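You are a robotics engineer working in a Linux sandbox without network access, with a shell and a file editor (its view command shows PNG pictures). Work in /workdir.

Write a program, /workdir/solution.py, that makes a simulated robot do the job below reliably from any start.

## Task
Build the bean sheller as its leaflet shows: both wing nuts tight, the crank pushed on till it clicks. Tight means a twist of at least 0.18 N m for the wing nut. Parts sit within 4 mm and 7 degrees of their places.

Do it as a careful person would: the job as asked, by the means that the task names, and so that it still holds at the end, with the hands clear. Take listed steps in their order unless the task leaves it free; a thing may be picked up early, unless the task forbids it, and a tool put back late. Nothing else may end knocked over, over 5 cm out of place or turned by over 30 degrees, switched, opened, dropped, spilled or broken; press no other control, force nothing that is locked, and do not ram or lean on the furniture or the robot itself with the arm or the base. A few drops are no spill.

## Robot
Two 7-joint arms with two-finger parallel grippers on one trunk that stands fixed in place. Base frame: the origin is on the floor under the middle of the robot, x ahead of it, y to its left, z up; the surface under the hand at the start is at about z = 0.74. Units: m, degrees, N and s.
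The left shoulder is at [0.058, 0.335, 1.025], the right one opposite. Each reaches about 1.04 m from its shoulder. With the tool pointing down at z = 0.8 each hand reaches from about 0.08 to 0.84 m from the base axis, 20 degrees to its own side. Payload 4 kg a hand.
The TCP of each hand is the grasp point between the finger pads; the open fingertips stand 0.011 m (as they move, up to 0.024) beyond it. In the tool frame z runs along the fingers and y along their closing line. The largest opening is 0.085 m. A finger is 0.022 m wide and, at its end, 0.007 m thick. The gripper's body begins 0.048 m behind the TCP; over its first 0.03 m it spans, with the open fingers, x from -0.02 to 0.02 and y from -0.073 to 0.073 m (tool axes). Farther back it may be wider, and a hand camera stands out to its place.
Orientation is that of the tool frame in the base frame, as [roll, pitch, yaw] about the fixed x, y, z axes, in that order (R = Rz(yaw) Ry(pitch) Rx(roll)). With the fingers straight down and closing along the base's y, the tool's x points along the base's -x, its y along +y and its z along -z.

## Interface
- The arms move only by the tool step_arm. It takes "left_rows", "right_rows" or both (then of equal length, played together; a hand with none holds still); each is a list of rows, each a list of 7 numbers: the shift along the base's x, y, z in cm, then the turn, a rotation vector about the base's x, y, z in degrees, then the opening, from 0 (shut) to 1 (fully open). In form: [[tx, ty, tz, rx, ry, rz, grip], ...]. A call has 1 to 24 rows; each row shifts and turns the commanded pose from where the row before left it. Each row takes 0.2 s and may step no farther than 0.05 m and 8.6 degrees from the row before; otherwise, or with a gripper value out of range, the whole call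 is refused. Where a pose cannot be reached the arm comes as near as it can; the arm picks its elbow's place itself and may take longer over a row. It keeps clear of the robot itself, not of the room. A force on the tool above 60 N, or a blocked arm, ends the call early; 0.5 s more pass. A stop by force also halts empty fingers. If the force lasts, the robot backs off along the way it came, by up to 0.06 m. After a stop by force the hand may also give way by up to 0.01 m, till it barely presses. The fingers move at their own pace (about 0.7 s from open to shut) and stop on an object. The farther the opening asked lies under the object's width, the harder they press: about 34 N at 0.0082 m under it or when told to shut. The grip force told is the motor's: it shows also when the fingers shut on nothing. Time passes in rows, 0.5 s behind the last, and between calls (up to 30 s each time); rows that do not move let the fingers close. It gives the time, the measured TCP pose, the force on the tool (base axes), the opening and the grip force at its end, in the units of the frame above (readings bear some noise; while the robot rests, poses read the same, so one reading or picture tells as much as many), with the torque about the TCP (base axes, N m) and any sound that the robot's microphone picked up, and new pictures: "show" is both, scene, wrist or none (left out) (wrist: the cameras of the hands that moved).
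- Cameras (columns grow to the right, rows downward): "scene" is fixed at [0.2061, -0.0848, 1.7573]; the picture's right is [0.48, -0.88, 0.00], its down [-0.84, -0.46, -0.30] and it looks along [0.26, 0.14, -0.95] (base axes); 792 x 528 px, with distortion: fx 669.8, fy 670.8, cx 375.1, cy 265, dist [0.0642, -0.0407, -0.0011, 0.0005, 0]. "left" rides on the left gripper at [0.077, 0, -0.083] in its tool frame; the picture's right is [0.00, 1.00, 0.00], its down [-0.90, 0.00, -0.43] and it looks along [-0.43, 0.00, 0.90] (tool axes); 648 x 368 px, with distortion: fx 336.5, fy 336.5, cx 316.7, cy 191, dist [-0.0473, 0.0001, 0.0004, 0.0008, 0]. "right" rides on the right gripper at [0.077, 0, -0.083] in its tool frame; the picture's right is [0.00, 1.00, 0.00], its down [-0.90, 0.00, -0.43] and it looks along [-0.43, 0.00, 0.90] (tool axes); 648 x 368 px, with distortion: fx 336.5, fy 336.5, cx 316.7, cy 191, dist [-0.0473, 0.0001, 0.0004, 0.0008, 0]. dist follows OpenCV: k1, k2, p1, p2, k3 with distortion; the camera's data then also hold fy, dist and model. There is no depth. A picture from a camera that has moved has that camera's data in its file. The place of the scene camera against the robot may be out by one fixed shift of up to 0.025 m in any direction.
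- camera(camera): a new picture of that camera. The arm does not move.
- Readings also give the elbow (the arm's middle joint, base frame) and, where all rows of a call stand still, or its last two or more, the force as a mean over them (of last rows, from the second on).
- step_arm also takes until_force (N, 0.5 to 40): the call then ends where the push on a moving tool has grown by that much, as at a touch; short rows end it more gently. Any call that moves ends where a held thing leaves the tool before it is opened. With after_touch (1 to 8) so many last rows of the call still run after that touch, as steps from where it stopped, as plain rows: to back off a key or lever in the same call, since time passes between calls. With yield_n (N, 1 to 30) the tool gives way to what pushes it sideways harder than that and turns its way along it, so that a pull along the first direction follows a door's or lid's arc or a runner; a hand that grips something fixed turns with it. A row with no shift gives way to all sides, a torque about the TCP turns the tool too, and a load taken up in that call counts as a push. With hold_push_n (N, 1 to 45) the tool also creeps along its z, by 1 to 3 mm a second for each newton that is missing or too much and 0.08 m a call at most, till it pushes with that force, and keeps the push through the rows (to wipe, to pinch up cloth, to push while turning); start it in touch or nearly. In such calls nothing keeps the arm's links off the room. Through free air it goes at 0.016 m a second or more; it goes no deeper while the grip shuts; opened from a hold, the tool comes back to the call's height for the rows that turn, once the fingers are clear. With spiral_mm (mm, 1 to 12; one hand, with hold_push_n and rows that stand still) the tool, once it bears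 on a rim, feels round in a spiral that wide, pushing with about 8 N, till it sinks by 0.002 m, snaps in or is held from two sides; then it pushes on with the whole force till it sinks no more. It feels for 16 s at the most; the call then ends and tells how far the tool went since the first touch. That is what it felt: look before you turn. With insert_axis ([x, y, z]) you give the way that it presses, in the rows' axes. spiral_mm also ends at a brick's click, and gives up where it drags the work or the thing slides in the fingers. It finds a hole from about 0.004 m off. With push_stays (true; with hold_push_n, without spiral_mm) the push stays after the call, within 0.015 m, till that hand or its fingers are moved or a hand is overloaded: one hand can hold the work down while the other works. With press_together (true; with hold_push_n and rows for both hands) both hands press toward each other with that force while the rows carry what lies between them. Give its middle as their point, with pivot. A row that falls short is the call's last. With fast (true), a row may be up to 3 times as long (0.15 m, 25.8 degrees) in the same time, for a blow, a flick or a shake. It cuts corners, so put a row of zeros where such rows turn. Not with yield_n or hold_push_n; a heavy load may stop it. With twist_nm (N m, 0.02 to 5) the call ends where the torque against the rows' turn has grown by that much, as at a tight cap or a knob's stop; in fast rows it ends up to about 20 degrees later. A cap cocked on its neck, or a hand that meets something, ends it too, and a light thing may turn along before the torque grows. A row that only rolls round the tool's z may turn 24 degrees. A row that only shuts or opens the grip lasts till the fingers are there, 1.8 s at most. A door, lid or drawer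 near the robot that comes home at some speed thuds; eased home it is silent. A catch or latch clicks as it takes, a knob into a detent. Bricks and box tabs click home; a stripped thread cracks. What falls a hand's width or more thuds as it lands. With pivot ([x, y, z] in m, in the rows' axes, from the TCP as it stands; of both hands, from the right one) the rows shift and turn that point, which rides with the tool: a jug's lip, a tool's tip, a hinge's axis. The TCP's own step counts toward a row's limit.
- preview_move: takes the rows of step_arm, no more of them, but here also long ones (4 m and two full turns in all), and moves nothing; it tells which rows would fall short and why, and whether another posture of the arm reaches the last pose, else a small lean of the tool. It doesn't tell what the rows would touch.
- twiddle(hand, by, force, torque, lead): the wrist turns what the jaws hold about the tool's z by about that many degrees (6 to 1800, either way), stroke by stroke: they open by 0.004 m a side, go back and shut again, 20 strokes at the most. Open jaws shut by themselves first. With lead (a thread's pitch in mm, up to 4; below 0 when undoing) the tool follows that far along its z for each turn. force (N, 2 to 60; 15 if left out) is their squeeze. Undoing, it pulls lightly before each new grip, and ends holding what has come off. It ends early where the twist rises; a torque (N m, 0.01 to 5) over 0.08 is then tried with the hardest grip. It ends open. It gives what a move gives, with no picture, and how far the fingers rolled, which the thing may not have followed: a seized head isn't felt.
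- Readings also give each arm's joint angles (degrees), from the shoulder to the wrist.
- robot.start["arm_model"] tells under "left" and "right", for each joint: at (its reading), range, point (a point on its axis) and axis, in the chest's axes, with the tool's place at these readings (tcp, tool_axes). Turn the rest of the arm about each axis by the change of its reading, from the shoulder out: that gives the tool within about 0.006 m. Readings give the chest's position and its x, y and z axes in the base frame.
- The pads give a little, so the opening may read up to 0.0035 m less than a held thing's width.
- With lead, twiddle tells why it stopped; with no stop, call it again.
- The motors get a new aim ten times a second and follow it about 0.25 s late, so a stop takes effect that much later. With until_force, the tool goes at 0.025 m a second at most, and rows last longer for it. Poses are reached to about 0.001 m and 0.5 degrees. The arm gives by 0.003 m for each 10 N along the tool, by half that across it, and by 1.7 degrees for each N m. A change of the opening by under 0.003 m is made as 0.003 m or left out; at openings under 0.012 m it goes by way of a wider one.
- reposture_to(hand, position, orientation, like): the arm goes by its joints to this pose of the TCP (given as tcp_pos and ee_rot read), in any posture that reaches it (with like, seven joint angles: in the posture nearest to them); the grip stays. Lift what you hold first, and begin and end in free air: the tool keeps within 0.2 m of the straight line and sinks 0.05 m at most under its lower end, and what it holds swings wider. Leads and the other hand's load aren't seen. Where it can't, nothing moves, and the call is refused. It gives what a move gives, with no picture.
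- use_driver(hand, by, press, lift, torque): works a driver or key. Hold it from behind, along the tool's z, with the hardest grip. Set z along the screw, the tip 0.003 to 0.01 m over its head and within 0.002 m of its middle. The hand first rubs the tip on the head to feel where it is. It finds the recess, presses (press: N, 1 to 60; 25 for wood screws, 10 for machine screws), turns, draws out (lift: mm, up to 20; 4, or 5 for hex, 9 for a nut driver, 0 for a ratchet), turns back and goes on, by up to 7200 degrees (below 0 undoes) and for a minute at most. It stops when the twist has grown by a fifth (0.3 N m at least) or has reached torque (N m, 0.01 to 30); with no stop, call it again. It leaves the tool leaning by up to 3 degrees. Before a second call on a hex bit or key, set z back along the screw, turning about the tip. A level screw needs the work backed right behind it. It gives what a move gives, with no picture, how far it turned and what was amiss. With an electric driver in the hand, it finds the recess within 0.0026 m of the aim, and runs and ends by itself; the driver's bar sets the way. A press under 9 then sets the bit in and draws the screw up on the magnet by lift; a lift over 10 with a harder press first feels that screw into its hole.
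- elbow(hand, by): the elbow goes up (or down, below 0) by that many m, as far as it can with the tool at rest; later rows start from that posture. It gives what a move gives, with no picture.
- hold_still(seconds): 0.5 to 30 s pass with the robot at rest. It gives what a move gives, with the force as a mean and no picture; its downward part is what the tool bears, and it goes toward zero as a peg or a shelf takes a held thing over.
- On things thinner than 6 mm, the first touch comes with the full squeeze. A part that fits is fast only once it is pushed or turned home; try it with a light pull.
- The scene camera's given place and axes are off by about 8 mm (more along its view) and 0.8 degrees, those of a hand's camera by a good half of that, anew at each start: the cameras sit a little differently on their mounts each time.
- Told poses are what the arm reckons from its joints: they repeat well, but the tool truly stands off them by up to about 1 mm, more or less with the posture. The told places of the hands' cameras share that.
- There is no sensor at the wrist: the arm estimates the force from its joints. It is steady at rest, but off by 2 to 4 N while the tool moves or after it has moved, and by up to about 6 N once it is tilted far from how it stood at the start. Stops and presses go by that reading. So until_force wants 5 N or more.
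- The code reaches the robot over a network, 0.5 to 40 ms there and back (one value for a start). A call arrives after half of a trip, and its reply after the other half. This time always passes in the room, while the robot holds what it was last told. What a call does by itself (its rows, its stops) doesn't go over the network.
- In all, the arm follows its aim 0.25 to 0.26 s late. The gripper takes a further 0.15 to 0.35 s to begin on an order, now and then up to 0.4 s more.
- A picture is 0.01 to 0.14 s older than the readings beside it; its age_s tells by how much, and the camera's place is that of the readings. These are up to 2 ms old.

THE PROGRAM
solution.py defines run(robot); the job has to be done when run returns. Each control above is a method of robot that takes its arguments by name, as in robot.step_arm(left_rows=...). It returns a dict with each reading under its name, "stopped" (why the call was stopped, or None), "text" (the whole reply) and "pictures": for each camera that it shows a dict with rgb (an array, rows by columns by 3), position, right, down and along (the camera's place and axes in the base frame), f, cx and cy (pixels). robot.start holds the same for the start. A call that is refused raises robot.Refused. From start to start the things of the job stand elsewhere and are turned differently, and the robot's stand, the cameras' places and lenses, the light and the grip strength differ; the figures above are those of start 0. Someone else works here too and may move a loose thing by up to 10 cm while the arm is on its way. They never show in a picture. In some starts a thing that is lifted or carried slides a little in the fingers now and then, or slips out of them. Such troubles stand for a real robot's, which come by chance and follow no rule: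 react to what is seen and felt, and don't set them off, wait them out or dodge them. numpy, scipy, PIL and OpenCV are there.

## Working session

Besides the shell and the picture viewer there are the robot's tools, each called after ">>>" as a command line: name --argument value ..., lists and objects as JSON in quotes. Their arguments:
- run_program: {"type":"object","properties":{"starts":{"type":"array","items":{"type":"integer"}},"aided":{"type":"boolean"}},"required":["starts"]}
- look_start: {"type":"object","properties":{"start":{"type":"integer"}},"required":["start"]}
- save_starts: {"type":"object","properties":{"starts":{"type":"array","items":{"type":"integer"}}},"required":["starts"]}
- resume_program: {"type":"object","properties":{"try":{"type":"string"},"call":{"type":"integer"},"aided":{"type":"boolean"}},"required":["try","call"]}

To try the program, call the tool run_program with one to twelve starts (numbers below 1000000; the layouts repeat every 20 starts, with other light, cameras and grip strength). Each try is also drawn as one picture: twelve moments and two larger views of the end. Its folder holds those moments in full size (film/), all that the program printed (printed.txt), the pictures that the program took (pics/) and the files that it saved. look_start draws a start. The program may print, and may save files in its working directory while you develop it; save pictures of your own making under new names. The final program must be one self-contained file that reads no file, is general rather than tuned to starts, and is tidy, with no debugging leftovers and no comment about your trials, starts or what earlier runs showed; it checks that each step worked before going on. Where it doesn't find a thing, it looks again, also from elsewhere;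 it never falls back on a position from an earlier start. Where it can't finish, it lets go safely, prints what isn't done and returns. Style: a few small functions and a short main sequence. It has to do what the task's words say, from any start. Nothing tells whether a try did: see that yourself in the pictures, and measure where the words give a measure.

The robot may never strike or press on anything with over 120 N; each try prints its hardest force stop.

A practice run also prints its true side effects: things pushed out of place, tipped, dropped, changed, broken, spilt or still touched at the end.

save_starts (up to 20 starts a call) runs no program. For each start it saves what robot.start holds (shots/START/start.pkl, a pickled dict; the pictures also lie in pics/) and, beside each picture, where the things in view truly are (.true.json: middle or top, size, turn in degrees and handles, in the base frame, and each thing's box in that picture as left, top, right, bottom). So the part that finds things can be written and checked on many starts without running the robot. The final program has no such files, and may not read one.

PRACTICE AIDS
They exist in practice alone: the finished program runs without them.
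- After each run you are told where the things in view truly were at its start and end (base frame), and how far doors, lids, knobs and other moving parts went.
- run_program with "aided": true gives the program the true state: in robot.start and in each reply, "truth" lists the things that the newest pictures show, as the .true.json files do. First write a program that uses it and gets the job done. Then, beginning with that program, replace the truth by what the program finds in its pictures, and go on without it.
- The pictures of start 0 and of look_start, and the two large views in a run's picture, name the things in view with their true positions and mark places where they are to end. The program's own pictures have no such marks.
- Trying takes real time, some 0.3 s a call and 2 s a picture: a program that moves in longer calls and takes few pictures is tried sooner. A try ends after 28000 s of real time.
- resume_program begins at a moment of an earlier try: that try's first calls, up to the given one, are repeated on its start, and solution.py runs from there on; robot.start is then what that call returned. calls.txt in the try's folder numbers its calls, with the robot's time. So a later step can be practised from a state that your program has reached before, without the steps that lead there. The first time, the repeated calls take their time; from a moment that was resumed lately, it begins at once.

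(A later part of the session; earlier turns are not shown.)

```bash
cd /workdir; python3 -c "
import json,collections,pickle
T=collections.defaultdict(list)
for s in range(20):
    seen={}
    for c in ['scene','left','right']:
        for t in json.load(open(f'shots/{s}/pics/000_{c}.true.json'))['things']:
            seen[(t['name'],tuple(t['centre']))]=t
    for t in seen.values(): T[t['name']].append((s,t))
for n,l in T.items():
    print(n,len(l),l[0][1]['size'])
    print('  '+'; '.join(f\"{s}:{t['centre'][0]*1000:.0f},{t['centre'][1]*1000:.0f},{t['centre'][2]*1000:.0f} y{t['yaw']:.0f}\"+(f\" T{t['tilt']}\" if t['tilt'] else '') for s,t in l))
for s in range(20):
    d=pickle.load(open(f'shots/{s}/start.pkl','rb'))
    print(s,d['left_tcp_pos'],d['left_ee_rot'],d['right_tcp_pos'],d['right_ee_rot'],d['chest position'],d['pictures']['left']['f'],d['pictures']['left']['rgb'].shape,d['pictures']['scene']['position'])
"
```

```text
side frame 40 [0.016, 0.06, 0.118]
  0:573,230,811 y-90; 0:573,290,811 y-90; 1:573,80,811 y-90; 1:573,140,811 y-90; 2:623,280,811 y-90; 2:623,340,811 y-90; 3:623,130,811 y-90; 3:623,190,811 y-90; 4:573,130,811 y-90; 4:573,190,811 y-90; 5:573,180,811 y-90; 5:573,240,811 y-90; 6:673,230,811 y-90; 6:673,290,811 y-90; 7:573,130,811 y-90; 7:573,190,811 y-90; 8:573,80,811 y-90; 8:573,140,811 y-90; 9:623,280,811 y-90; 9:623,340,811 y-90; 10:623,230,811 y-90; 10:623,290,811 y-90; 11:623,180,811 y-90; 11:623,240,811 y-90; 12:573,280,811 y-90; 12:573,340,811 y-90; 13:623,230,811 y-90; 13:623,290,811 y-90; 14:523,130,811 y-90; 14:523,190,811 y-90; 15:523,230,811 y-90; 15:523,290,811 y-90; 16:623,280,811 y-90; 16:623,340,811 y-90; 17:523,230,811 y-90; 17:523,290,811 y-90; 18:523,230,811 y-90; 18:523,290,811 y-90; 19:523,130,811 y-90; 19:523,190,811 y-90
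brass bearing 40 [0.024, 0.028, 0.016]
  0:556,-162,760 y-20; 0:642,-298,755 y-112 T35; 1:551,-305,760 y-34; 1:621,-365,760 y-155; 2:581,-114,760 y-174; 2:625,-44,760 y43; 3:616,-211,760 y86; 3:713,-370,748 y-144; 4:643,-396,754 y-119 T22; 4:646,-318,748 y22; 5:655,-341,748 y157; 5:588,-269,760 y96; 6:656,-74,760 y163; 6:690,-252,760 y-179; 7:638,-298,756 y-127 T29; 7:551,-203,760 y126; 8:544,-253,760 y6; 8:555,-360,760 y-115; 9:582,-116,760 y-117; 9:575,-48,760 y20; 10:730,-204,748 y31; 10:616,-158,760 y-58; 11:635,-164,760 y170; 11:696,-370,748 y8; 12:554,-224,760 y31; 12:599,-259,760 y12; 13:571,-95,760 y82; 13:621,-208,760 y27; 14:540,-277,760 y-143; 14:597,-346,752 y-85 T90; 15:527,-274,760 y-1; 15:527,-225,760 y2; 16:613,-38,760 y-45; 16:695,-205,748 y0; 17:490,-225,760 y1; 17:599,-202,748 y-39; 18:528,-114,760 y12; 18:560,-302,760 y96; 19:494,-187,760 y-127; 19:481,-412,760 y-67
white bearing 40 [0.024, 0.028, 0.031]
  0:560,-98,767 y118; 0:526,-205,767 y-90; 1:683,-354,755 y124; 1:552,-234,767 y4; 2:652,-159,767 y59; 2:672,-236,767 y121; 3:724,-423,755 y-71; 3:702,-281,754 y-54 T90; 4:594,-180,767 y-40; 4:543,-232,767 y-56; 5:648,-252,752 y43 T90; 5:526,-255,767 y-90; 6:677,-137,767 y71; 6:767,-290,755 y36; 7:561,-261,767 y-114; 7:687,-420,755 y-46; 8:657,-338,755 y-59; 8:663,-421,754 y56 T90; 9:708,-151,752 y-21 T90; 9:593,-232,767 y-103; 10:665,-194,767 y106; 10:606,-76,767 y110; 11:604,-271,767 y-47; 11:608,-216,767 y89; 12:648,-163,755 y106; 12:518,-173,767 y-76; 13:736,-190,755 y-17; 13:571,-284,767 y134; 14:600,-403,754 y-72 T90; 14:468,-227,767 y-2; 15:597,-219,755 y-116; 15:484,-230,767 y-104; 16:700,-144,755 y-42; 16:634,-106,767 y-91; 17:484,-330,767 y46; 17:481,-92,767 y31; 18:613,-314,755 y11; 18:476,-205,767 y-90; 19:542,-198,767 y176; 19:492,-309,767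 y50
black bearing 40 [0.024, 0.028, 0.024]
  0:589,-282,764 y165; 0:570,-234,764 y97; 1:661,-452,752 y5; 1:538,-405,764 y-91; 2:716,-155,752 y50; 2:591,-207,764 y-108; 3:643,-400,764 y-141; 3:583,-251,764 y80; 4:588,-365,764 y-90; 4:544,-385,764 y96; 5:597,-334,764 y144; 5:526,-315,764 y-90; 6:769,-186,752 y107; 6:748,-234,752 y-85; 7:626,-375,764 y150; 7:526,-365,764 y-90; 8:588,-415,764 y-90; 8:602,-274,764 y-61; 9:636,-133,764 y86; 9:728,-177,752 y29; 10:716,-249,752 y89; 10:635,-262,764 y-115; 11:657,-259,764 y18; 11:576,-315,764 y-90; 12:544,-55,764 y98; 12:570,-152,764 y91; 13:689,-213,759 y-45 T30; 13:696,-325,752 y-179; 14:538,-365,764 y-90; 14:492,-356,764 y28; 15:587,-294,761 y46 T37; 15:513,-99,764 y75; 16:702,-271,752 y-107; 16:587,-205,764 y-26; 17:547,-219,764 y138; 17:631,-313,752 y-144; 18:599,-187,752 y3; 18:512,-286,764 y14; 19:555,-341,764 y163; 19:559,-289,764 y-41
red buffer 40 [0.017, 0.016, 0.016]
  0:639,-230,748 y11; 0:671,-242,748 y93; 1:672,-405,748 y-98; 1:570,-462,760 y24; 2:733,-274,748 y-46; 2:632,-256,760 y-174; 3:577,-302,760 y131; 3:573,-411,760 y-54; 4:596,-409,760 y-104; 4:591,-259,760 y-165; 5:552,-159,760 y107; 5:526,-375,760 y-90; 6:638,-293,760 y-90; 6:625,-130,760 y-8; 7:686,-347,748 y127; 7:520,-412,760 y-100; 8:623,-478,760 y127; 8:526,-475,760 y-90; 9:634,-176,760 y71; 9:690,-269,748 y48; 10:571,-320,760 y-158; 10:690,-308,748 y91 T90; 11:638,-375,760 y-90; 11:598,-355,760 y-73; 12:641,-215,748 y-165; 12:596,-92,760 y-151; 13:720,-290,748 y3; 13:630,-145,760 y143; 14:600,-312,748 y-21; 14:476,-313,760 y-11; 15:538,-325,760 y-90; 15:476,-325,760 y-90; 16:621,-251,760 y-58; 16:576,-275,760 y-90; 17:550,-270,760 y-27; 17:474,-279,760 y105; 18:538,-223,760 y-41; 18:476,-325,760 y-90; 19:628,-323,748 y38; 19:634,-387,748 y-134
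black roller 20 [0.03, 0.03, 0.18]
  0:477,347,772 y0 T90; 1:477,197,772 y0 T90; 2:528,397,772 y0 T90; 3:527,247,772 y0 T90; 4:477,247,772 y0 T90; 5:477,297,772 y0 T90; 6:577,347,772 y0 T90; 7:477,247,772 y0 T90; 8:478,197,772 y0 T90; 9:527,397,772 y0 T90; 10:528,347,772 y0 T90; 11:528,297,772 y0 T90; 12:477,397,772 y0 T90; 13:527,347,772 y0 T90; 14:427,247,772 y0 T90; 15:428,347,772 y0 T90; 16:527,397,772 y0 T90; 17:427,347,772 y0 T90; 18:428,347,772 y0 T90; 19:427,247,772 y0 T90
white roller 20 [0.03, 0.03, 0.202]
  0:407,336,772 y0 T90; 1:407,186,772 y0 T90; 2:458,386,772 y0 T90; 3:457,236,772 y0 T90; 4:407,236,772 y0 T90; 5:407,286,772 y0 T90; 6:507,336,772 y0 T90; 7:407,236,772 y0 T90; 8:408,186,772 y0 T90; 9:457,386,772 y0 T90; 10:458,336,772 y0 T90; 11:458,286,772 y0 T90; 12:407,386,772 y0 T90; 13:457,336,772 y0 T90; 14:357,236,772 y0 T90; 15:358,336,772 y0 T90; 16:457,386,772 y0 T90; 17:357,336,772 y0 T90; 18:358,336,772 y0 T90; 19:357,236,772 y0 T90
feed chute 19 [0.056, 0.059, 0.069]
  0:666,436,774 y-21; 1:546,237,786 y-164; 2:627,485,786 y-90; 3:677,338,786 y-33; 4:643,335,774 y-147; 5:668,355,774 y133; 7:576,335,786 y-90; 8:645,240,774 y-150; 9:730,436,774 y42; 10:617,360,786 y42; 11:627,385,786 y-90; 12:650,449,774 y-117; 13:701,370,774 y149; 14:526,335,786 y-90; 15:549,399,786 y-176; 16:626,437,786 y11; 17:553,410,786 y88; 18:611,392,774 y120; 19:526,335,786 y-90
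gear guard 20 [0.026, 0.044, 0.111]
  0:672,340,795 y163; 1:731,303,753 y6 T90; 2:745,399,762 y-89 T90; 3:761,252,753 y-3 T90; 4:652,225,795 y-27; 5:558,346,807 y-15; 6:764,318,795 y-110; 7:649,262,795 y13; 8:561,180,807 y81; 9:753,349,762 y-97 T90; 10:723,394,795 y-26; 11:787,271,753 y-156 T90; 12:730,305,756 y93 T88; 13:574,351,807 y-5; 14:662,323,753 y-109 T90; 15:618,351,795 y157; 16:706,387,795 y13; 17:621,329,795 y-12; 18:602,313,795 y-119; 19:624,216,795 y117
top plate 20 [0.148, 0.056, 0.008]
  0:333,335,765 y-90; 1:333,185,765 y-90; 2:383,385,765 y-90; 3:383,235,765 y-90; 4:333,235,765 y-90; 5:333,285,765 y-90; 6:433,335,765 y-90; 7:333,235,765 y-90; 8:333,185,765 y-90; 9:383,385,765 y-90; 10:383,335,765 y-90; 11:383,285,765 y-90; 12:333,385,765 y-90; 13:383,335,765 y-90; 14:283,235,765 y-90; 15:283,335,765 y-90; 16:383,385,765 y-90; 17:283,335,765 y-90; 18:283,335,765 y-90; 19:283,235,765 y-90
pod pan 20 [0.09, 0.054, 0.026]
  0:318,35,765 y-22; 1:295,-171,765 y84; 2:355,25,765 y42; 3:401,66,765 y84; 4:344,-99,765 y26; 5:341,-23,765 y171; 6:403,135,765 y-1; 7:301,-9,765 y-90; 8:346,-191,765 y-17; 9:378,24,765 y79; 10:387,182,765 y-70; 11:382,53,765 y95; 12:324,144,765 y83; 13:498,-183,765 y-112; 14:286,-45,765 y-90; 15:289,161,765 y-123; 16:379,185,765 y10; 17:300,113,765 y-49; 18:316,-2,765 y121; 19:257,26,765 y91
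wing nut 1 [0.036, 0.015, 0.02]
  6:466,-286,759 y-5 T90
0 [0.4152, 0.1994, 1.0745] [-180.0, 0.1, -179.9] [0.4732, -0.268, 1.0174] [180.0, 0.1, -179.9] [0.0, 0.0001, 1.0248] 336.5 (368, 648, 3) [ 0.2061 -0.0848  1.7573]
1 [0.3762, -0.0016, 1.0061] [180.0, 0.0, -179.9] [0.5335, -0.4438, 1.0079] [-179.9, 0.0, 180.0] [-0.0, 0.0, 1.0247] 336.5 (368, 648, 3) [ 0.1628 -0.705   1.5114]
2 [0.5043, 0.2018, 1.018] [-180.0, 0.0, -180.0] [0.5146, -0.1741, 1.0356] [180.0, 0.0, 180.0] [-0.0001, 0.0, 1.0248] 336.5 (368, 648, 3) [-0.0758  0.6923  1.0847]
3 [0.5011, 0.211, 0.993] [-180.0, 0.0, -179.9] [0.4577, -0.2927, 1.0913] [-180.0, 0.1, -179.9] [-0.0, -0.0001, 1.0247] 336.5 (368, 648, 3) [ 0.0274 -0.0113  1.4585]
4 [0.453, 0.0804, 1.088] [179.9, 0.0, -180.0] [0.5235, -0.3449, 1.0115] [-180.0, 0.1, -179.9] [-0.0001, 0.0002, 1.0248] 336.5 (368, 648, 3) [ 0.1559 -0.16    1.7337]
5 [0.4163, 0.1946, 1.0827] [-180.0, 0.0, -179.9] [0.4725, -0.2683, 1.0829] [180.0, 0.1, 180.0] [0.0002, 0.0001, 1.0248] 336.5 (368, 648, 3) [ 0.2429 -0.0815  1.7474]
6 [0.5113, 0.1831, 1.0479] [180.0, 0.0, 180.0] [0.4986, -0.2169, 1.0479] [180.0, 0.0, 179.9] [-0.0, 0.0001, 1.0249] 336.5 (368, 648, 3) [ 0.3414 -0.0077  1.7724]
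7 [0.4445, 0.117, 1.059] [-179.9, 0.0, -180.0] [0.5239, -0.345, 1.0103] [180.0, 0.1, 180.0] [0.0, -0.0002, 1.0246] 336.5 (368, 648, 3) [ 0.1395 -0.0152  1.747 ]
8 [0.4521, 0.0844, 1.0757] [-180.0, 0.0, 180.0] [0.463, -0.4233, 1.0658] [-180.0, 0.1, 179.8] [0.0, 0.0001, 1.0247] 336.5 (368, 648, 3) [0.1645 0.5825 1.3445]
9 [0.4753, 0.2636, 1.0752] [-180.0, 0.0, 180.0] [0.5301, -0.1165, 1.0134] [179.9, 0.0, -179.8] [-0.0, 0.0, 1.0248] 336.5 (368, 648, 3) [-0.0195  0.677   1.1929]
10 [0.4356, 0.1481, 1.0749] [-180.0, 0.0, -179.9] [0.4235, -0.1788, 1.092] [180.0, 0.1, 179.7] [-0.0002, -0.0001, 1.0249] 336.5 (368, 648, 3) [0.2482 0.7199 1.387 ]
11 [0.4353, 0.1483, 1.0926] [-179.9, 0.0, -180.0] [0.51, -0.3657, 1.0208] [180.0, 0.2, -180.0] [-0.0001, -0.0, 1.0247] 336.5 (368, 648, 3) [0.072  0.6756 1.1277]
12 [0.5094, 0.3659, 1.0258] [180.0, 0.1, 180.0] [0.4459, -0.1134, 1.0636] [180.0, 0.0, 180.0] [0.0001, 0.0, 1.0248] 336.5 (368, 648, 3) [0.1875 0.8813 1.0932]
13 [0.4338, 0.1512, 1.0792] [-180.0, 0.0, -180.0] [0.4937, -0.228, 1.0639] [-180.0, 0.1, -180.0] [-0.0001, 0.0001, 1.0248] 336.5 (368, 648, 3) [0.1287 0.7481 1.2125]
14 [0.4492, 0.0981, 1.1006] [-179.9, -0.1, -179.8] [0.4664, -0.2805, 1.0492] [180.0, 0.1, 179.9] [-0.0001, -0.0002, 1.0247] 336.5 (368, 648, 3) [0.1272 0.6937 1.2479]
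15 [0.4819, 0.2507, 1.0528] [180.0, 0.0, 180.0] [0.503, -0.2048, 0.9929] [-180.0, 0.0, -179.9] [0.0, -0.0002, 1.0251] 336.5 (368, 648, 3) [ 0.1875 -0.066   1.7408]
16 [0.46, 0.2903, 1.034] [180.0, 0.1, -179.9] [0.449, -0.0993, 1.0829] [180.0, 0.0, -180.0] [-0.0001, 0.0, 1.025] 336.5 (368, 648, 3) [0.2258 0.783  1.3488]
17 [0.4397, 0.1331, 1.0858] [180.0, 0.0, -180.0] [0.4221, -0.1817, 1.0763] [179.9, 0.1, 180.0] [-0.0001, 0.0001, 1.0249] 336.5 (368, 648, 3) [0.1737 0.7166 1.4366]
18 [0.5159, 0.1704, 1.0251] [179.9, 0.0, 180.0] [0.4271, -0.1703, 1.1005] [-180.0, 0.1, -180.0] [-0.0001, 0.0002, 1.025] 336.5 (368, 648, 3) [ 0.0021 -0.0283  2.0601]
19 [0.4491, 0.1006, 1.0654] [180.0, 0.0, -179.9] [0.4112, -0.2053, 1.0942] [180.0, 0.1, -179.9] [0.0001, -0.0001, 1.0247] 336.5 (368, 648, 3) [ 0.2078 -0.7149  1.4672]
```

```bash
mkdir -p /workdir/dev; cd /workdir/dev; cat > cam.py <<'EOF'
import numpy as np, json, cv2
from PIL import Image
def load(png):
    c=json.load(open(png[:-4]+'.json'))
    c={k:(np.array(v) if isinstance(v,list) else v) for k,v in c.items()}
    c['rgb']=np.array(Image.open(png).convert('RGB'))
    return c
def KR(c):
    K=np.array([[c['f'],0,c['cx']],[0,c['fy'],c['cy']],[0,0,1.]])
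    R=np.array([c['right'],c['down'],c['along']])
    u,_,v=np.linalg.svd(R); return K,u@v
def rays(c,uv):
    K,R=KR(c)
    n=cv2.undistortPoints(np.array(uv,float).reshape(-1,1,2),K,np.array(c['dist'],float)).reshape(-1,2)
    d=np.c_[n,np.ones(len(n))]@R
    return d/np.linalg.norm(d,axis=1)[:,None]
def onz(c,uv,z):
    d=rays(c,uv); t=(z-c['position'][2])/d[:,2]
    return c['position']+d*t[:,None]
def proj(c,P):
    K,R=KR(c)
    q=(np.array(P,float).reshape(-1,3)-c['position'])@R.T
    x=q[:,0]/q[:,2];y=q[:,1]/q[:,2];r=x*x+y*y
    k1,k2,p1,p2,k3=c['dist']
    g=1+k1*r+k2*r*r+k3*r**3
    return np.c_[K[0,0]*(x*g+2*p1*x*y+p2*(r+2*x*x))+K[0,2],K[1,1]*(y*g+p1*(r+2*y*y)+2*p2*x*y)+K[1,2]]
def tri(obs):
    A=np.zeros((3,3));b=np.zeros(3)
    for c,uv in obs:
        d=rays(c,[uv])[0];M=np.eye(3)-np.outer(d,d);A+=M;b+=M@c['position']
    p=np.linalg.solve(A,b)
    return p,[np.round(proj(c,p)[0]-uv,1) for c,uv in obs]
EOF
python3 -c "
from cam import *
np.set_printoptions(precision=3,suppress=True)
c=load('../shots/0/pics/000_scene.png')
print(onz(c,[(340,133),(577,234)],0.74))
for z in (0.9,0.95,1.0): print(onz(c,[(676,65)],z))
print(onz(c,[(356,171),(470,226),(420,321),(302,258)],0.764))
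print(onz(c,[(87,247),(580,520)],0.752))
print(onz(c,[(474,385),(477,428),(425,411),(600,462)],0.76))
"
```

```text
[[ 0.665  0.233  0.74 ]
 [ 0.689 -0.191  0.74 ]]
[[ 0.921 -0.194  0.9  ]]
[[ 0.879 -0.188  0.95 ]]
[[ 0.837 -0.182  1.   ]]
[[ 0.607  0.169  0.764]
 [ 0.61  -0.036  0.764]
 [ 0.436 -0.037  0.764]
 [ 0.437  0.171  0.764]]
[[ 0.294  0.479  0.752]
 [ 0.295 -0.361  0.752]]
[[ 0.389 -0.151  0.76 ]
 [ 0.336 -0.181  0.76 ]
 [ 0.322 -0.105  0.76 ]
 [ 0.378 -0.353  0.76 ]]
```

```bash
cd /workdir/dev; cat > lib0.py <<'EOF'
import numpy as np, json, pickle, time
from scipy.spatial.transform import Rotation as Rot
from PIL import Image
np.set_printoptions(precision=4,suppress=True,linewidth=160)
def rz(a): return Rot.from_euler('z',a,degrees=True).as_matrix()
def ry(a): return Rot.from_euler('y',a,degrees=True).as_matrix()
def rx(a): return Rot.from_euler('x',a,degrees=True).as_matrix()
DOWN=np.diag([-1.,1,-1])
class Arm:
    def __init__(s,robot,name,state):
        s.robot=robot;s.name=name;s.st=state
        s.g=min(1,state['last'][name+'_gripper_width']/0.085)
    @property
    def p(s): return np.array(s.st['last'][s.name+'_tcp_pos'])
    @property
    def R(s): return Rot.from_euler('xyz',s.st['last'][s.name+'_ee_rot'],degrees=True).as_matrix()
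    def get(s,k): return s.st['last'][s.name+'_'+k]
    def rows(s,rows,**kw):
        r=s.robot.step_arm(**{s.name+'_rows':[[float(v) for v in x] for x in rows]},**kw)
        s.st['last']=r
        return r
    def go(s,p=None,R=None,g=None,step=0.045,**kw):
        p=s.p if p is None else np.array(p,float);R=s.R if R is None else R
        if g is not None: s.g=g
        while True:
            d=p-s.p;w=Rot.from_matrix(R@s.R.T).as_rotvec(degrees=True)
            n=int(max(1,np.ceil(np.linalg.norm(d)/step),np.ceil(np.linalg.norm(w)/8)))
            r=s.rows([list(d*100/n)+list(w/n)+[s.g]]*min(n,24),**kw)
            if n<=24 or r['stopped']: break
        e=Rot.from_matrix(R@s.R.T).as_rotvec(degrees=True)
        print(s.name,'go',p,'err',(s.p-p)*1000,e.round(1),r['stopped'],'F',s.get('ft_force'),'w',s.get('gripper_width'),'j',s.get('joint angles'))
        return r
    def look(s):
        r=s.robot.camera(camera=s.name)
        return r
def arms(robot):
    st={'last':robot.start}
    return Arm(robot,'left',st),Arm(robot,'right',st)
CAMOFF=np.array([0.077,0,-0.083]);CAMAX=np.array([-0.431,0,0.902])
def view(a,target,dist,R):
    a.go(np.array(target)-R@(CAMAX*dist+CAMOFF),R)
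    return a.look()
EOF
cat > e1.py <<'EOF'
def run(robot):
    L,Rr=arms(robot)
    Rr.go([0.40,-0.40,1.05])
    r=L.look(); print(r.keys()); print(r['text'])
    R=ry(-30)@DOWN
    b=np.array([0.677,0.02,0.745]);up=np.array([0.52,0,0.855])
    L.go([0.45,0.1,1.05],R)
    view(L,b+up*0.15,0.36,R)
    for h in (0.225,0.14,0.06):
        for y in (0.14,0.0,-0.13):
            view(L,b+up*(h+0.02)+[0,y,0],0.19,R if h>0.1 else ry(-10)@DOWN)
EOF
cat lib0.py e1.py > ../solution.py
```

```text
(no output)
```

>>> run_program --starts '[0]'

```text
start 0: the program ran to its end; ended at 22 s after 23 calls; force stops 0; side effects: none; picture: runs/003_start0/film.png
truly, at the start (base frame, m): side frame middle [0.573, 0.23, 0.811], turned -90.0 degrees; brass bearing middle [0.556, -0.162, 0.76], turned -20.0 degrees; white bearing middle [0.56, -0.098, 0.767], turned 118.0 degrees; black bearing middle [0.589, -0.282, 0.764], turned 165.0 degrees; red buffer middle [0.639, -0.23, 0.748], turned 11.0 degrees; side frame middle [0.573, 0.29, 0.811], turned -90.0 degrees; brass bearing middle [0.642, -0.298, 0.755], turned -112.0 degrees; white bearing middle [0.526, -0.205, 0.767], turned -90.0 degrees; black bearing middle [0.57, -0.234, 0.764], turned 97.0 degrees; red buffer middle [0.671, -0.242, 0.748], turned 93.0 degrees; black roller middle [0.477, 0.347, 0.772], turned 0.0 degrees; white roller middle [0.407, 0.336, 0.772], turned 0.0 degrees; feed chute middle [0.666, 0.436, 0.774], turned -21.0 degrees; gear guard middle [0.672, 0.34, 0.795], turned 163.0 degrees; top plate middle [0.333, 0.335, 0.765], turned -90.0 degrees; pod pan middle [0.318, 0.035, 0.765], turned -22.0 degrees
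truly, at the end (base frame, m): side frame middle [0.573, 0.23, 0.811], turned -90.0 degrees; brass bearing middle [0.556, -0.162, 0.76], turned -20.0 degrees; white bearing middle [0.56, -0.098, 0.767], turned 118.0 degrees; black bearing middle [0.589, -0.282, 0.764], turned 165.0 degrees; red buffer middle [0.639, -0.23, 0.748], turned 11.0 degrees; side frame middle [0.573, 0.29, 0.811], turned -90.0 degrees; brass bearing middle [0.642, -0.298, 0.755], turned -112.0 degrees; white bearing middle [0.526, -0.205, 0.767], turned -90.0 degrees; black bearing middle [0.57, -0.234, 0.764], turned 97.0 degrees; red buffer middle [0.671, -0.242, 0.748], turned 93.0 degrees; black roller middle [0.477, 0.347, 0.772], turned 0.0 degrees; white roller middle [0.407, 0.336, 0.772], turned 0.0 degrees; feed chute middle [0.666, 0.436, 0.774], turned -21.0 degrees; gear guard middle [0.672, 0.34, 0.795], turned 163.0 degrees; top plate middle [0.333, 0.335, 0.765], turned -90.0 degrees; pod pan middle [0.318, 0.035, 0.765], turned -22.0 degrees
right go [ 0.4  -0.4   1.05] err [-0.4 -0.1  0. ] [-0.1  0.1 -0. ] None F [-0.2, -0.3, -1.1] w 0.0851 j [-70.3, 36.3, -97.3, 98.1, 36.0, 87.6, 149.8]
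dict_keys(['stopped', 'text', 'taken', 'pictures'])
taken
left go [0.45 0.1  1.05] err [-0.4 -0.1  0.6] [-0.1  0.1 -0.3] None F [0.0, 1.6, -0.1] w 0.0851 j [0.0, 10.3, -51.2, 106.6, 39.4, 52.8, 109.9]
left go [0.5665 0.02   1.0435] err [-0.0515 -0.4    -0.8057] [-0.  -0.1  0.3] None F [-0.6, 2.4, -0.2] w 0.0851 j [13.6, 30.6, -45.0, 83.2, 50.9, 62.4, 109.4]
left go [0.756  0.16   1.0286] err [-0.1751 -0.6    -0.0693] [ 0.2  0.2 -0.2] None F [0.4, 1.0, 2.3] w 0.0851 j [-2.3, 44.4, -44.1, 62.3, 49.3, 59.8, 137.2]
left go [0.756  0.02   1.0286] err [ 0.1249  0.3    -0.6693] [-0.2 -0.2 -0.2] None F [-0.2, 2.2, 0.4] w 0.0851 j [16.9, 52.5, -41.0, 43.5, 52.9, 70.7, 132.7]
left go [ 0.756  -0.11    1.0286] err [-0.3751 20.2     0.2307] [0.3 0.2 0.5] None F [-1.5, 1.3, 0.7] w 0.0851 j [36.9, 67.8, -36.4, 3.2, 53.8, 85.3, 143.9]
left go [0.7118 0.16   0.9559] err [ 0.0249  0.8    -0.3943] [ 0.  -0.1 -0.2] None F [1.3, 2.2, -0.2] w 0.0851 j [-2.3, 41.4, -38.0, 80.3, 52.0, 46.2, 126.3]
left go [0.7118 0.02   0.9559] err [ 0.3249 -0.6    -0.5943] [-0.1 -0.1 -0.2] None F [0.0, 0.7, 0.3] w 0.0851 j [15.6, 48.7, -36.1, 64.7, 54.3, 57.2, 119.2]
left go [ 0.7118 -0.11    0.9559] err [0.1249 0.4    1.7057] [0.2 0.1 0.2] None F [-0.3, 0.6, 0.8] w 0.0851 j [31.9, 59.6, -33.8, 39.1, 53.8, 68.9, 122.2]
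left go [0.6984 0.16   0.8996] err [-0.5373 -1.5     0.4118] [ 0.1 -0.   0.4] None F [-0.8, 0.0, 1.8] w 0.0851 j [-1.6, 54.8, -43.9, 60.1, 41.7, 69.1, 142.1]
left go [0.6984 0.02   0.8996] err [ 0.0627  0.8    -1.5882] [ 0.  -0.1 -0.3] None F [-1.4, 1.6, 1.3] w 0.0851 j [16.2, 61.7, -40.5, 41.7, 41.8, 77.4, 136.8]
left go [ 0.6984 -0.11    0.8996] err [-0.5373 28.7    -0.7882] [-0.   0.5 -0.1] None F [-0.7, 0.8, 0.0] w 0.0851 j [34.3, 75.1, -36.8, 4.2, 42.5, 93.1, 143.8]
```

```bash
cd /workdir/runs/003_start0; ls . pics film; cat calls.txt | head -8; python3 -c "
from PIL import Image
import glob
f=sorted(glob.glob('pics/*left.png'))
print(f)
W=Image.new('RGB',(648*3,368*3))
for i,x in enumerate(f[-9:]):
    W.paste(Image.open(x).rotate(180),((i%3)*648,(i//3)*368))
W.save('../../pics/leaf.png')
"
```

```text
.:
calls.txt
film
film.png
pics
printed.txt
solution.py

film:
00_0s.png
01_0s.png
02_7s.png
03_7s.png
04_7s.png
05_13s.png
06_13s.png
07_18s.png
08_18s.png
09_18s.png
10_22s.png
11_22s.png

pics:
000_left.json
000_left.png
000_right.json
000_right.png
000_scene.json
000_scene.png
002_left.json
002_left.png
005_left.json
005_left.png
008_left.json
008_left.png
010_left.json
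010_left.png
012_left.json
012_left.png
015_left.json
015_left.png
017_left.json
017_left.png
019_left.json
019_left.png
022_left.json
022_left.png
024_left.json
024_left.png
026_left.json
026_left.png
1 1.5 s step_arm
2 1.5 s camera
3 2.9 s step_arm
4 4.3 s step_arm
5 4.4 s camera
6 6.8 s step_arm
7 6.8 s camera
8 8.2 s step_arm
['pics/000_left.png', 'pics/002_left.png', 'pics/005_left.png', 'pics/008_left.png', 'pics/010_left.png', 'pics/012_left.png', 'pics/015_left.png', 'pics/017_left.png', 'pics/019_left.png', 'pics/022_left.png', 'pics/024_left.png', 'pics/026_left.png']
```

View /workdir/pics/leaf.png

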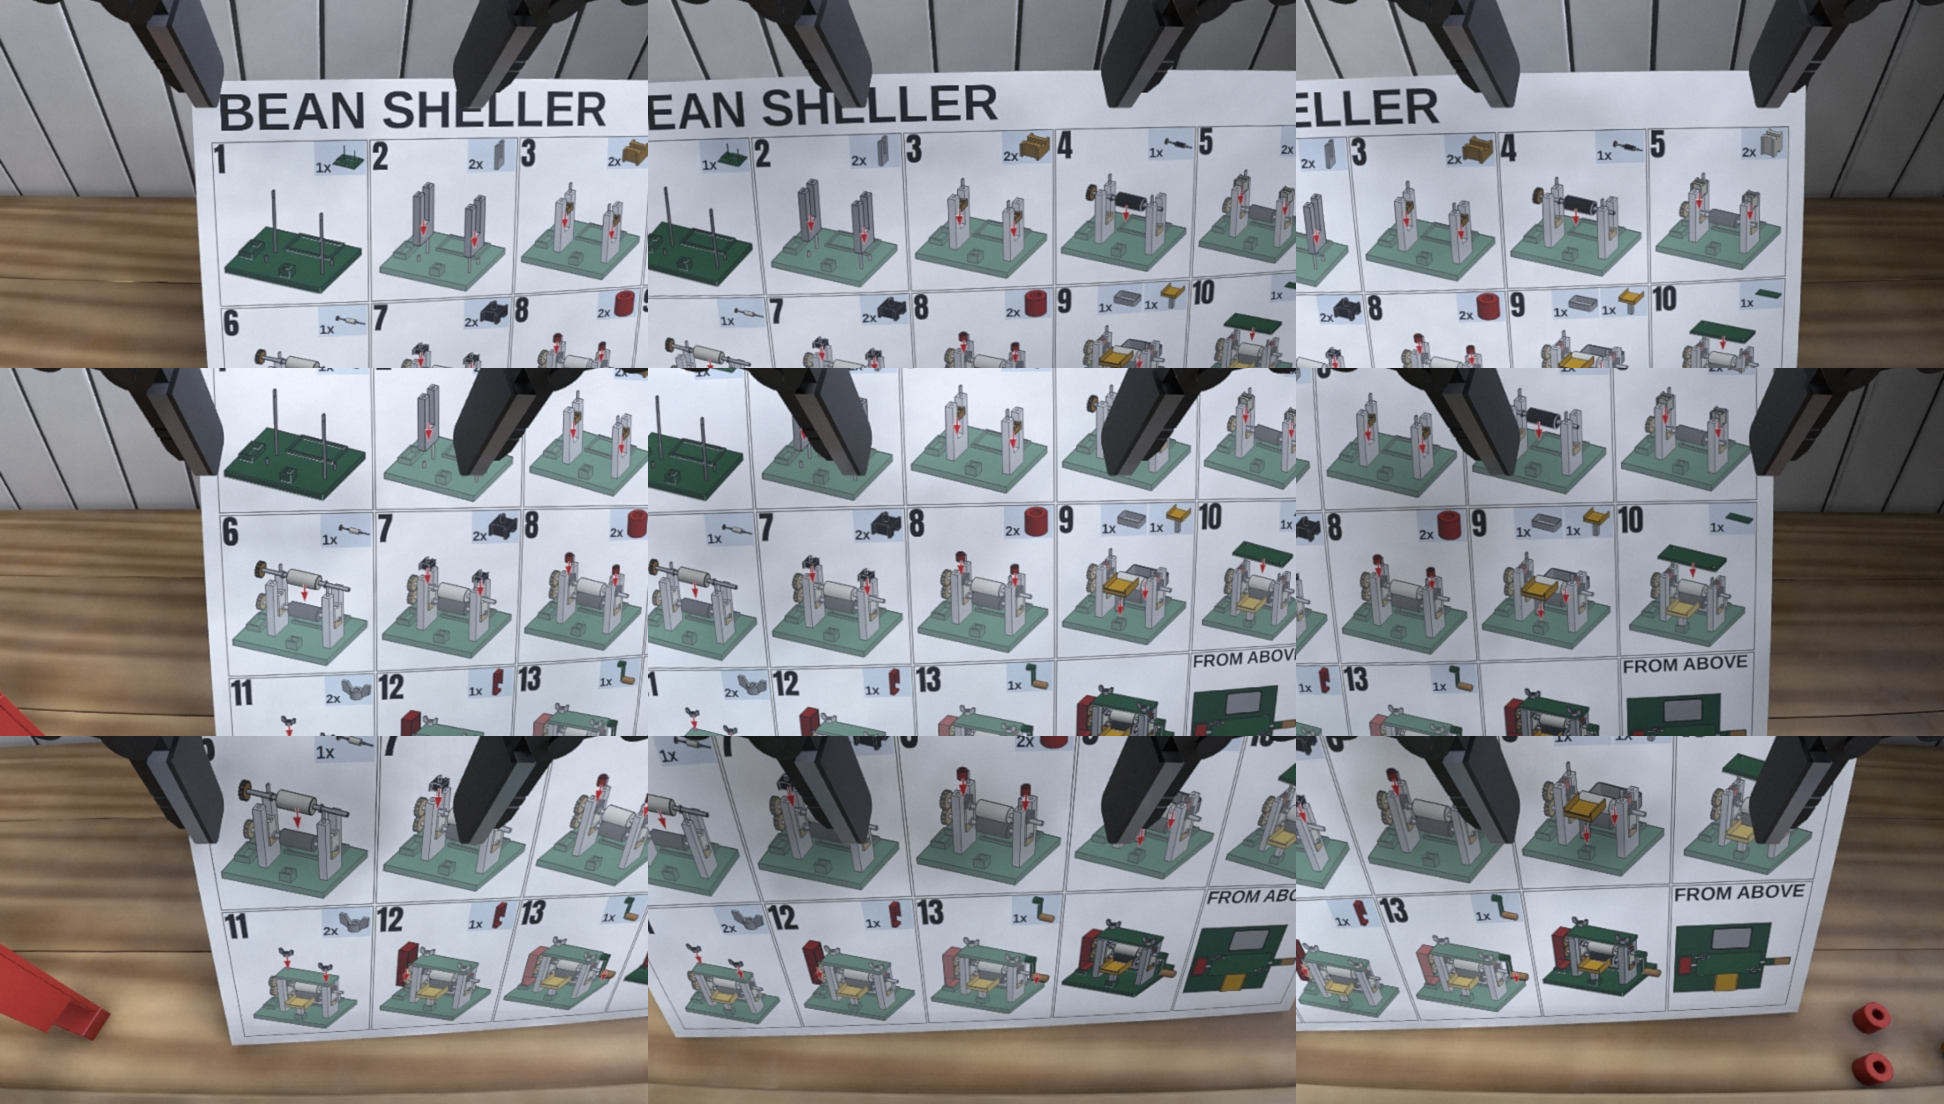

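View /workdir/runs/003_start0/film.png

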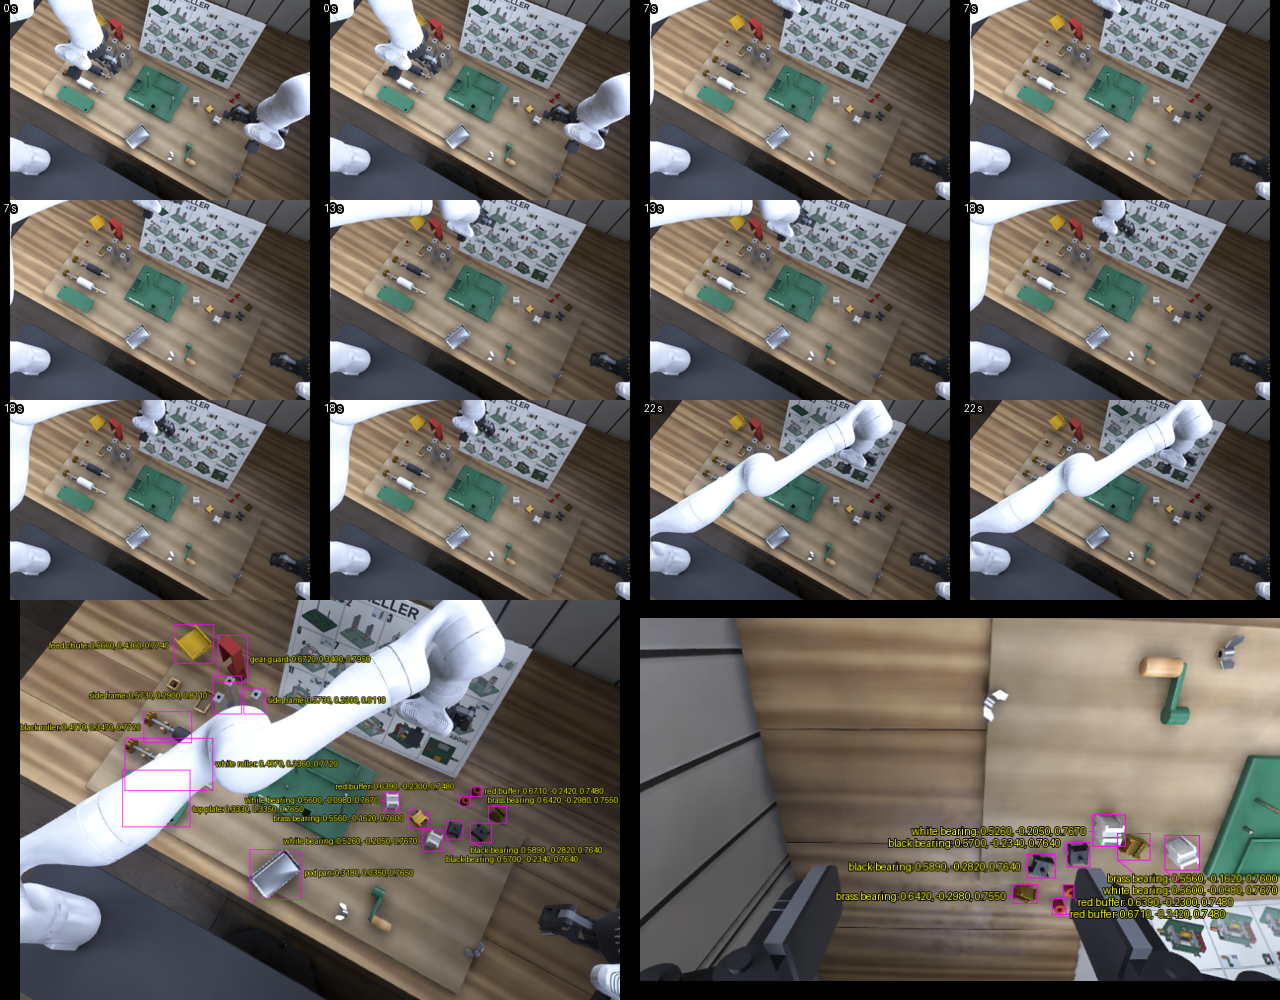

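```bash
cd /workdir; python3 -c "
from PIL import Image
I=Image.open('pics/leaf.png')
b=[(370,140,520,300),(520,135,660,295),(1050,130,1200,290),(1648,125,1800,290),(222,515,375,675),(760,510,912,670),(1474,500,1626,660),(1620,500,1772,660),(765,890,925,1040),(912,885,1072,1035),(1525,875,1685,1025),(1665,875,1825,1025)]
W=Image.new('RGB',(400*4,400*3))
for i,x in enumerate(b): W.paste(I.crop(x).resize((400,400),Image.LANCZOS),((i%4)*400,(i//4)*400))
W.save('pics/leaf2.png')"
```

```text
(no output)
```

View /workdir/pics/leaf2.png

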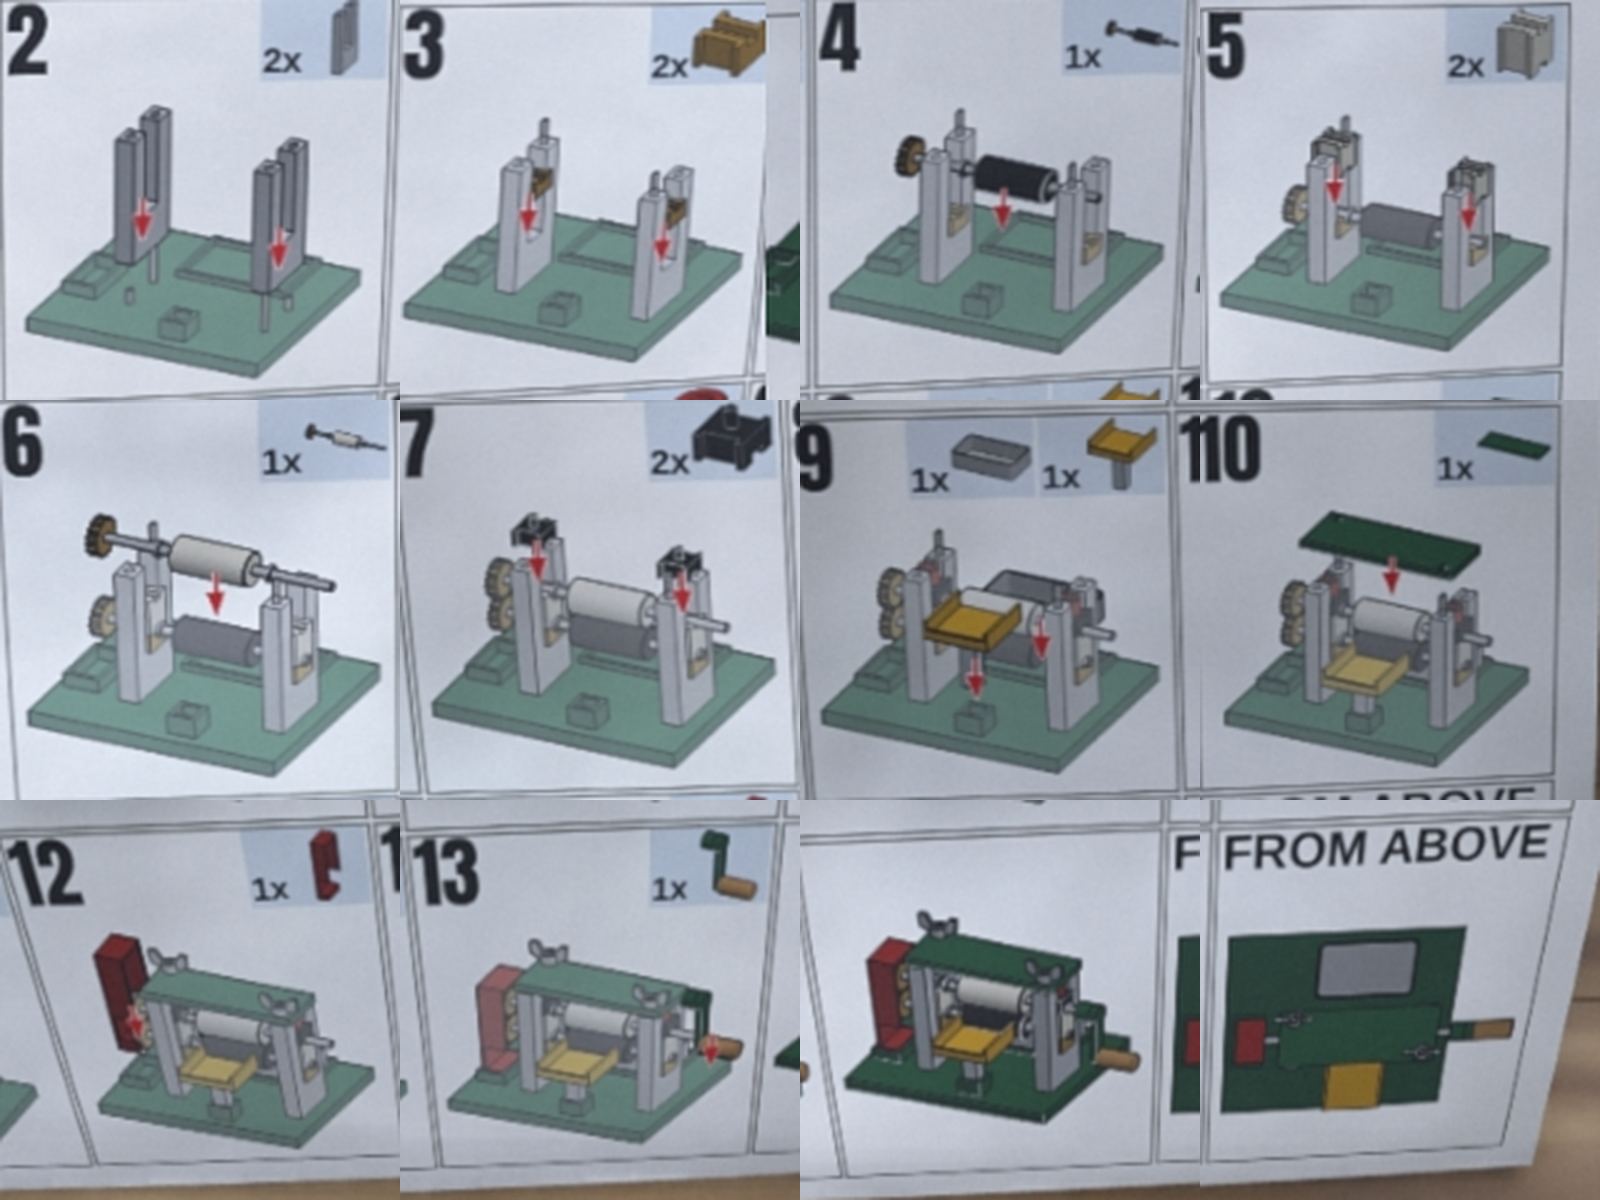

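```bash
cd /workdir/dev; cat > e2.py <<'EOF'
def run(robot):
    L,Rr=arms(robot)
    print(robot.start['truth'] if 'truth' in robot.start else None)
    def V(a,t,d,yaw,tilt,tag):
        R=rz(yaw)@ry(tilt)@DOWN
        p=np.array(t)-R@(CAMAX*d+CAMOFF)
        a.go(p,R); r=a.look(); print('   PIC',tag,yaw,tilt)
    def up(a,z=1.0):
        p=a.p;p[2]=max(z,p[2]);a.go(p)
    Rr.go([0.40,-0.35,1.05])
    for yaw,tilt in ((0,25),(0,-10),(-50,-10),(50,-10),(-90,-15)): V(L,[0.52,0.067,0.80],0.29,yaw,tilt,'base')
    up(L)
    for yaw,tilt in ((0,25),(-60,-15),(40,-10)): V(L,[0.573,0.26,0.83],0.22,yaw,tilt,'frames')
    up(L)
    for yaw,tilt in ((0,25),(-60,-15),(30,-5)): V(L,[0.668,0.39,0.80],0.24,yaw,tilt,'guard')
    up(L)
    for yaw,tilt in ((0,25),(0,-15),(-80,-20),(50,-10)): V(L,[0.42,0.34,0.77],0.22,yaw,tilt,'rollers')
    up(L)
    for yaw,tilt in ((0,25),(-70,-20)): V(L,[0.333,0.335,0.765],0.2,yaw,tilt,'plate')
    up(L)
    for yaw,tilt in ((0,25),(-70,-15)): V(L,[0.318,0.035,0.765],0.19,yaw,tilt,'pan')
    up(L);L.go([0.4,0.35,1.05],DOWN)
    for t in ([0.55,-0.15,0.765],[0.61,-0.26,0.76]):
        for yaw,tilt in ((0,25),(0,-15),(60,-20),(-50,-15),(100,-15)): V(Rr,t,0.185,yaw,tilt,'bearings')
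    for yaw,tilt in ((0,25),(0,-15),(90,-25),(-60,-20)): V(Rr,[0.355,-0.145,0.765],0.18,yaw,tilt,'crank')
    for yaw,tilt in ((0,25),(0,-15),(80,-25)): V(Rr,[0.378,-0.353,0.76],0.16,yaw,tilt,'nut')
    up(Rr)
EOF
cat lib0.py e2.py > ../solution.py
cat > mont.py <<'EOF'
import sys,glob
from PIL import Image,ImageDraw
def mont(files,out,cols=3,rot=True,scale=1,crop=None):
    ims=[]
    for f in files:
        im=Image.open(f).convert('RGB')
        if rot and 'scene' not in f: im=im.rotate(180)
        if crop: im=im.crop(crop)
        im=im.resize((int(im.width*scale),int(im.height*scale)),Image.LANCZOS)
        ImageDraw.Draw(im).text((3,im.height-12),f.split('/')[-1][:-4],fill=(255,255,0))
        ims.append(im)
    w=max(i.width for i in ims);h=max(i.height for i in ims)
    W=Image.new('RGB',(w*cols,h*((len(ims)+cols-1)//cols)))
    for i,im in enumerate(ims): W.paste(im,((i%cols)*w,(i//cols)*h))
    W.save(out)
EOF
```

```text
(no output)
```

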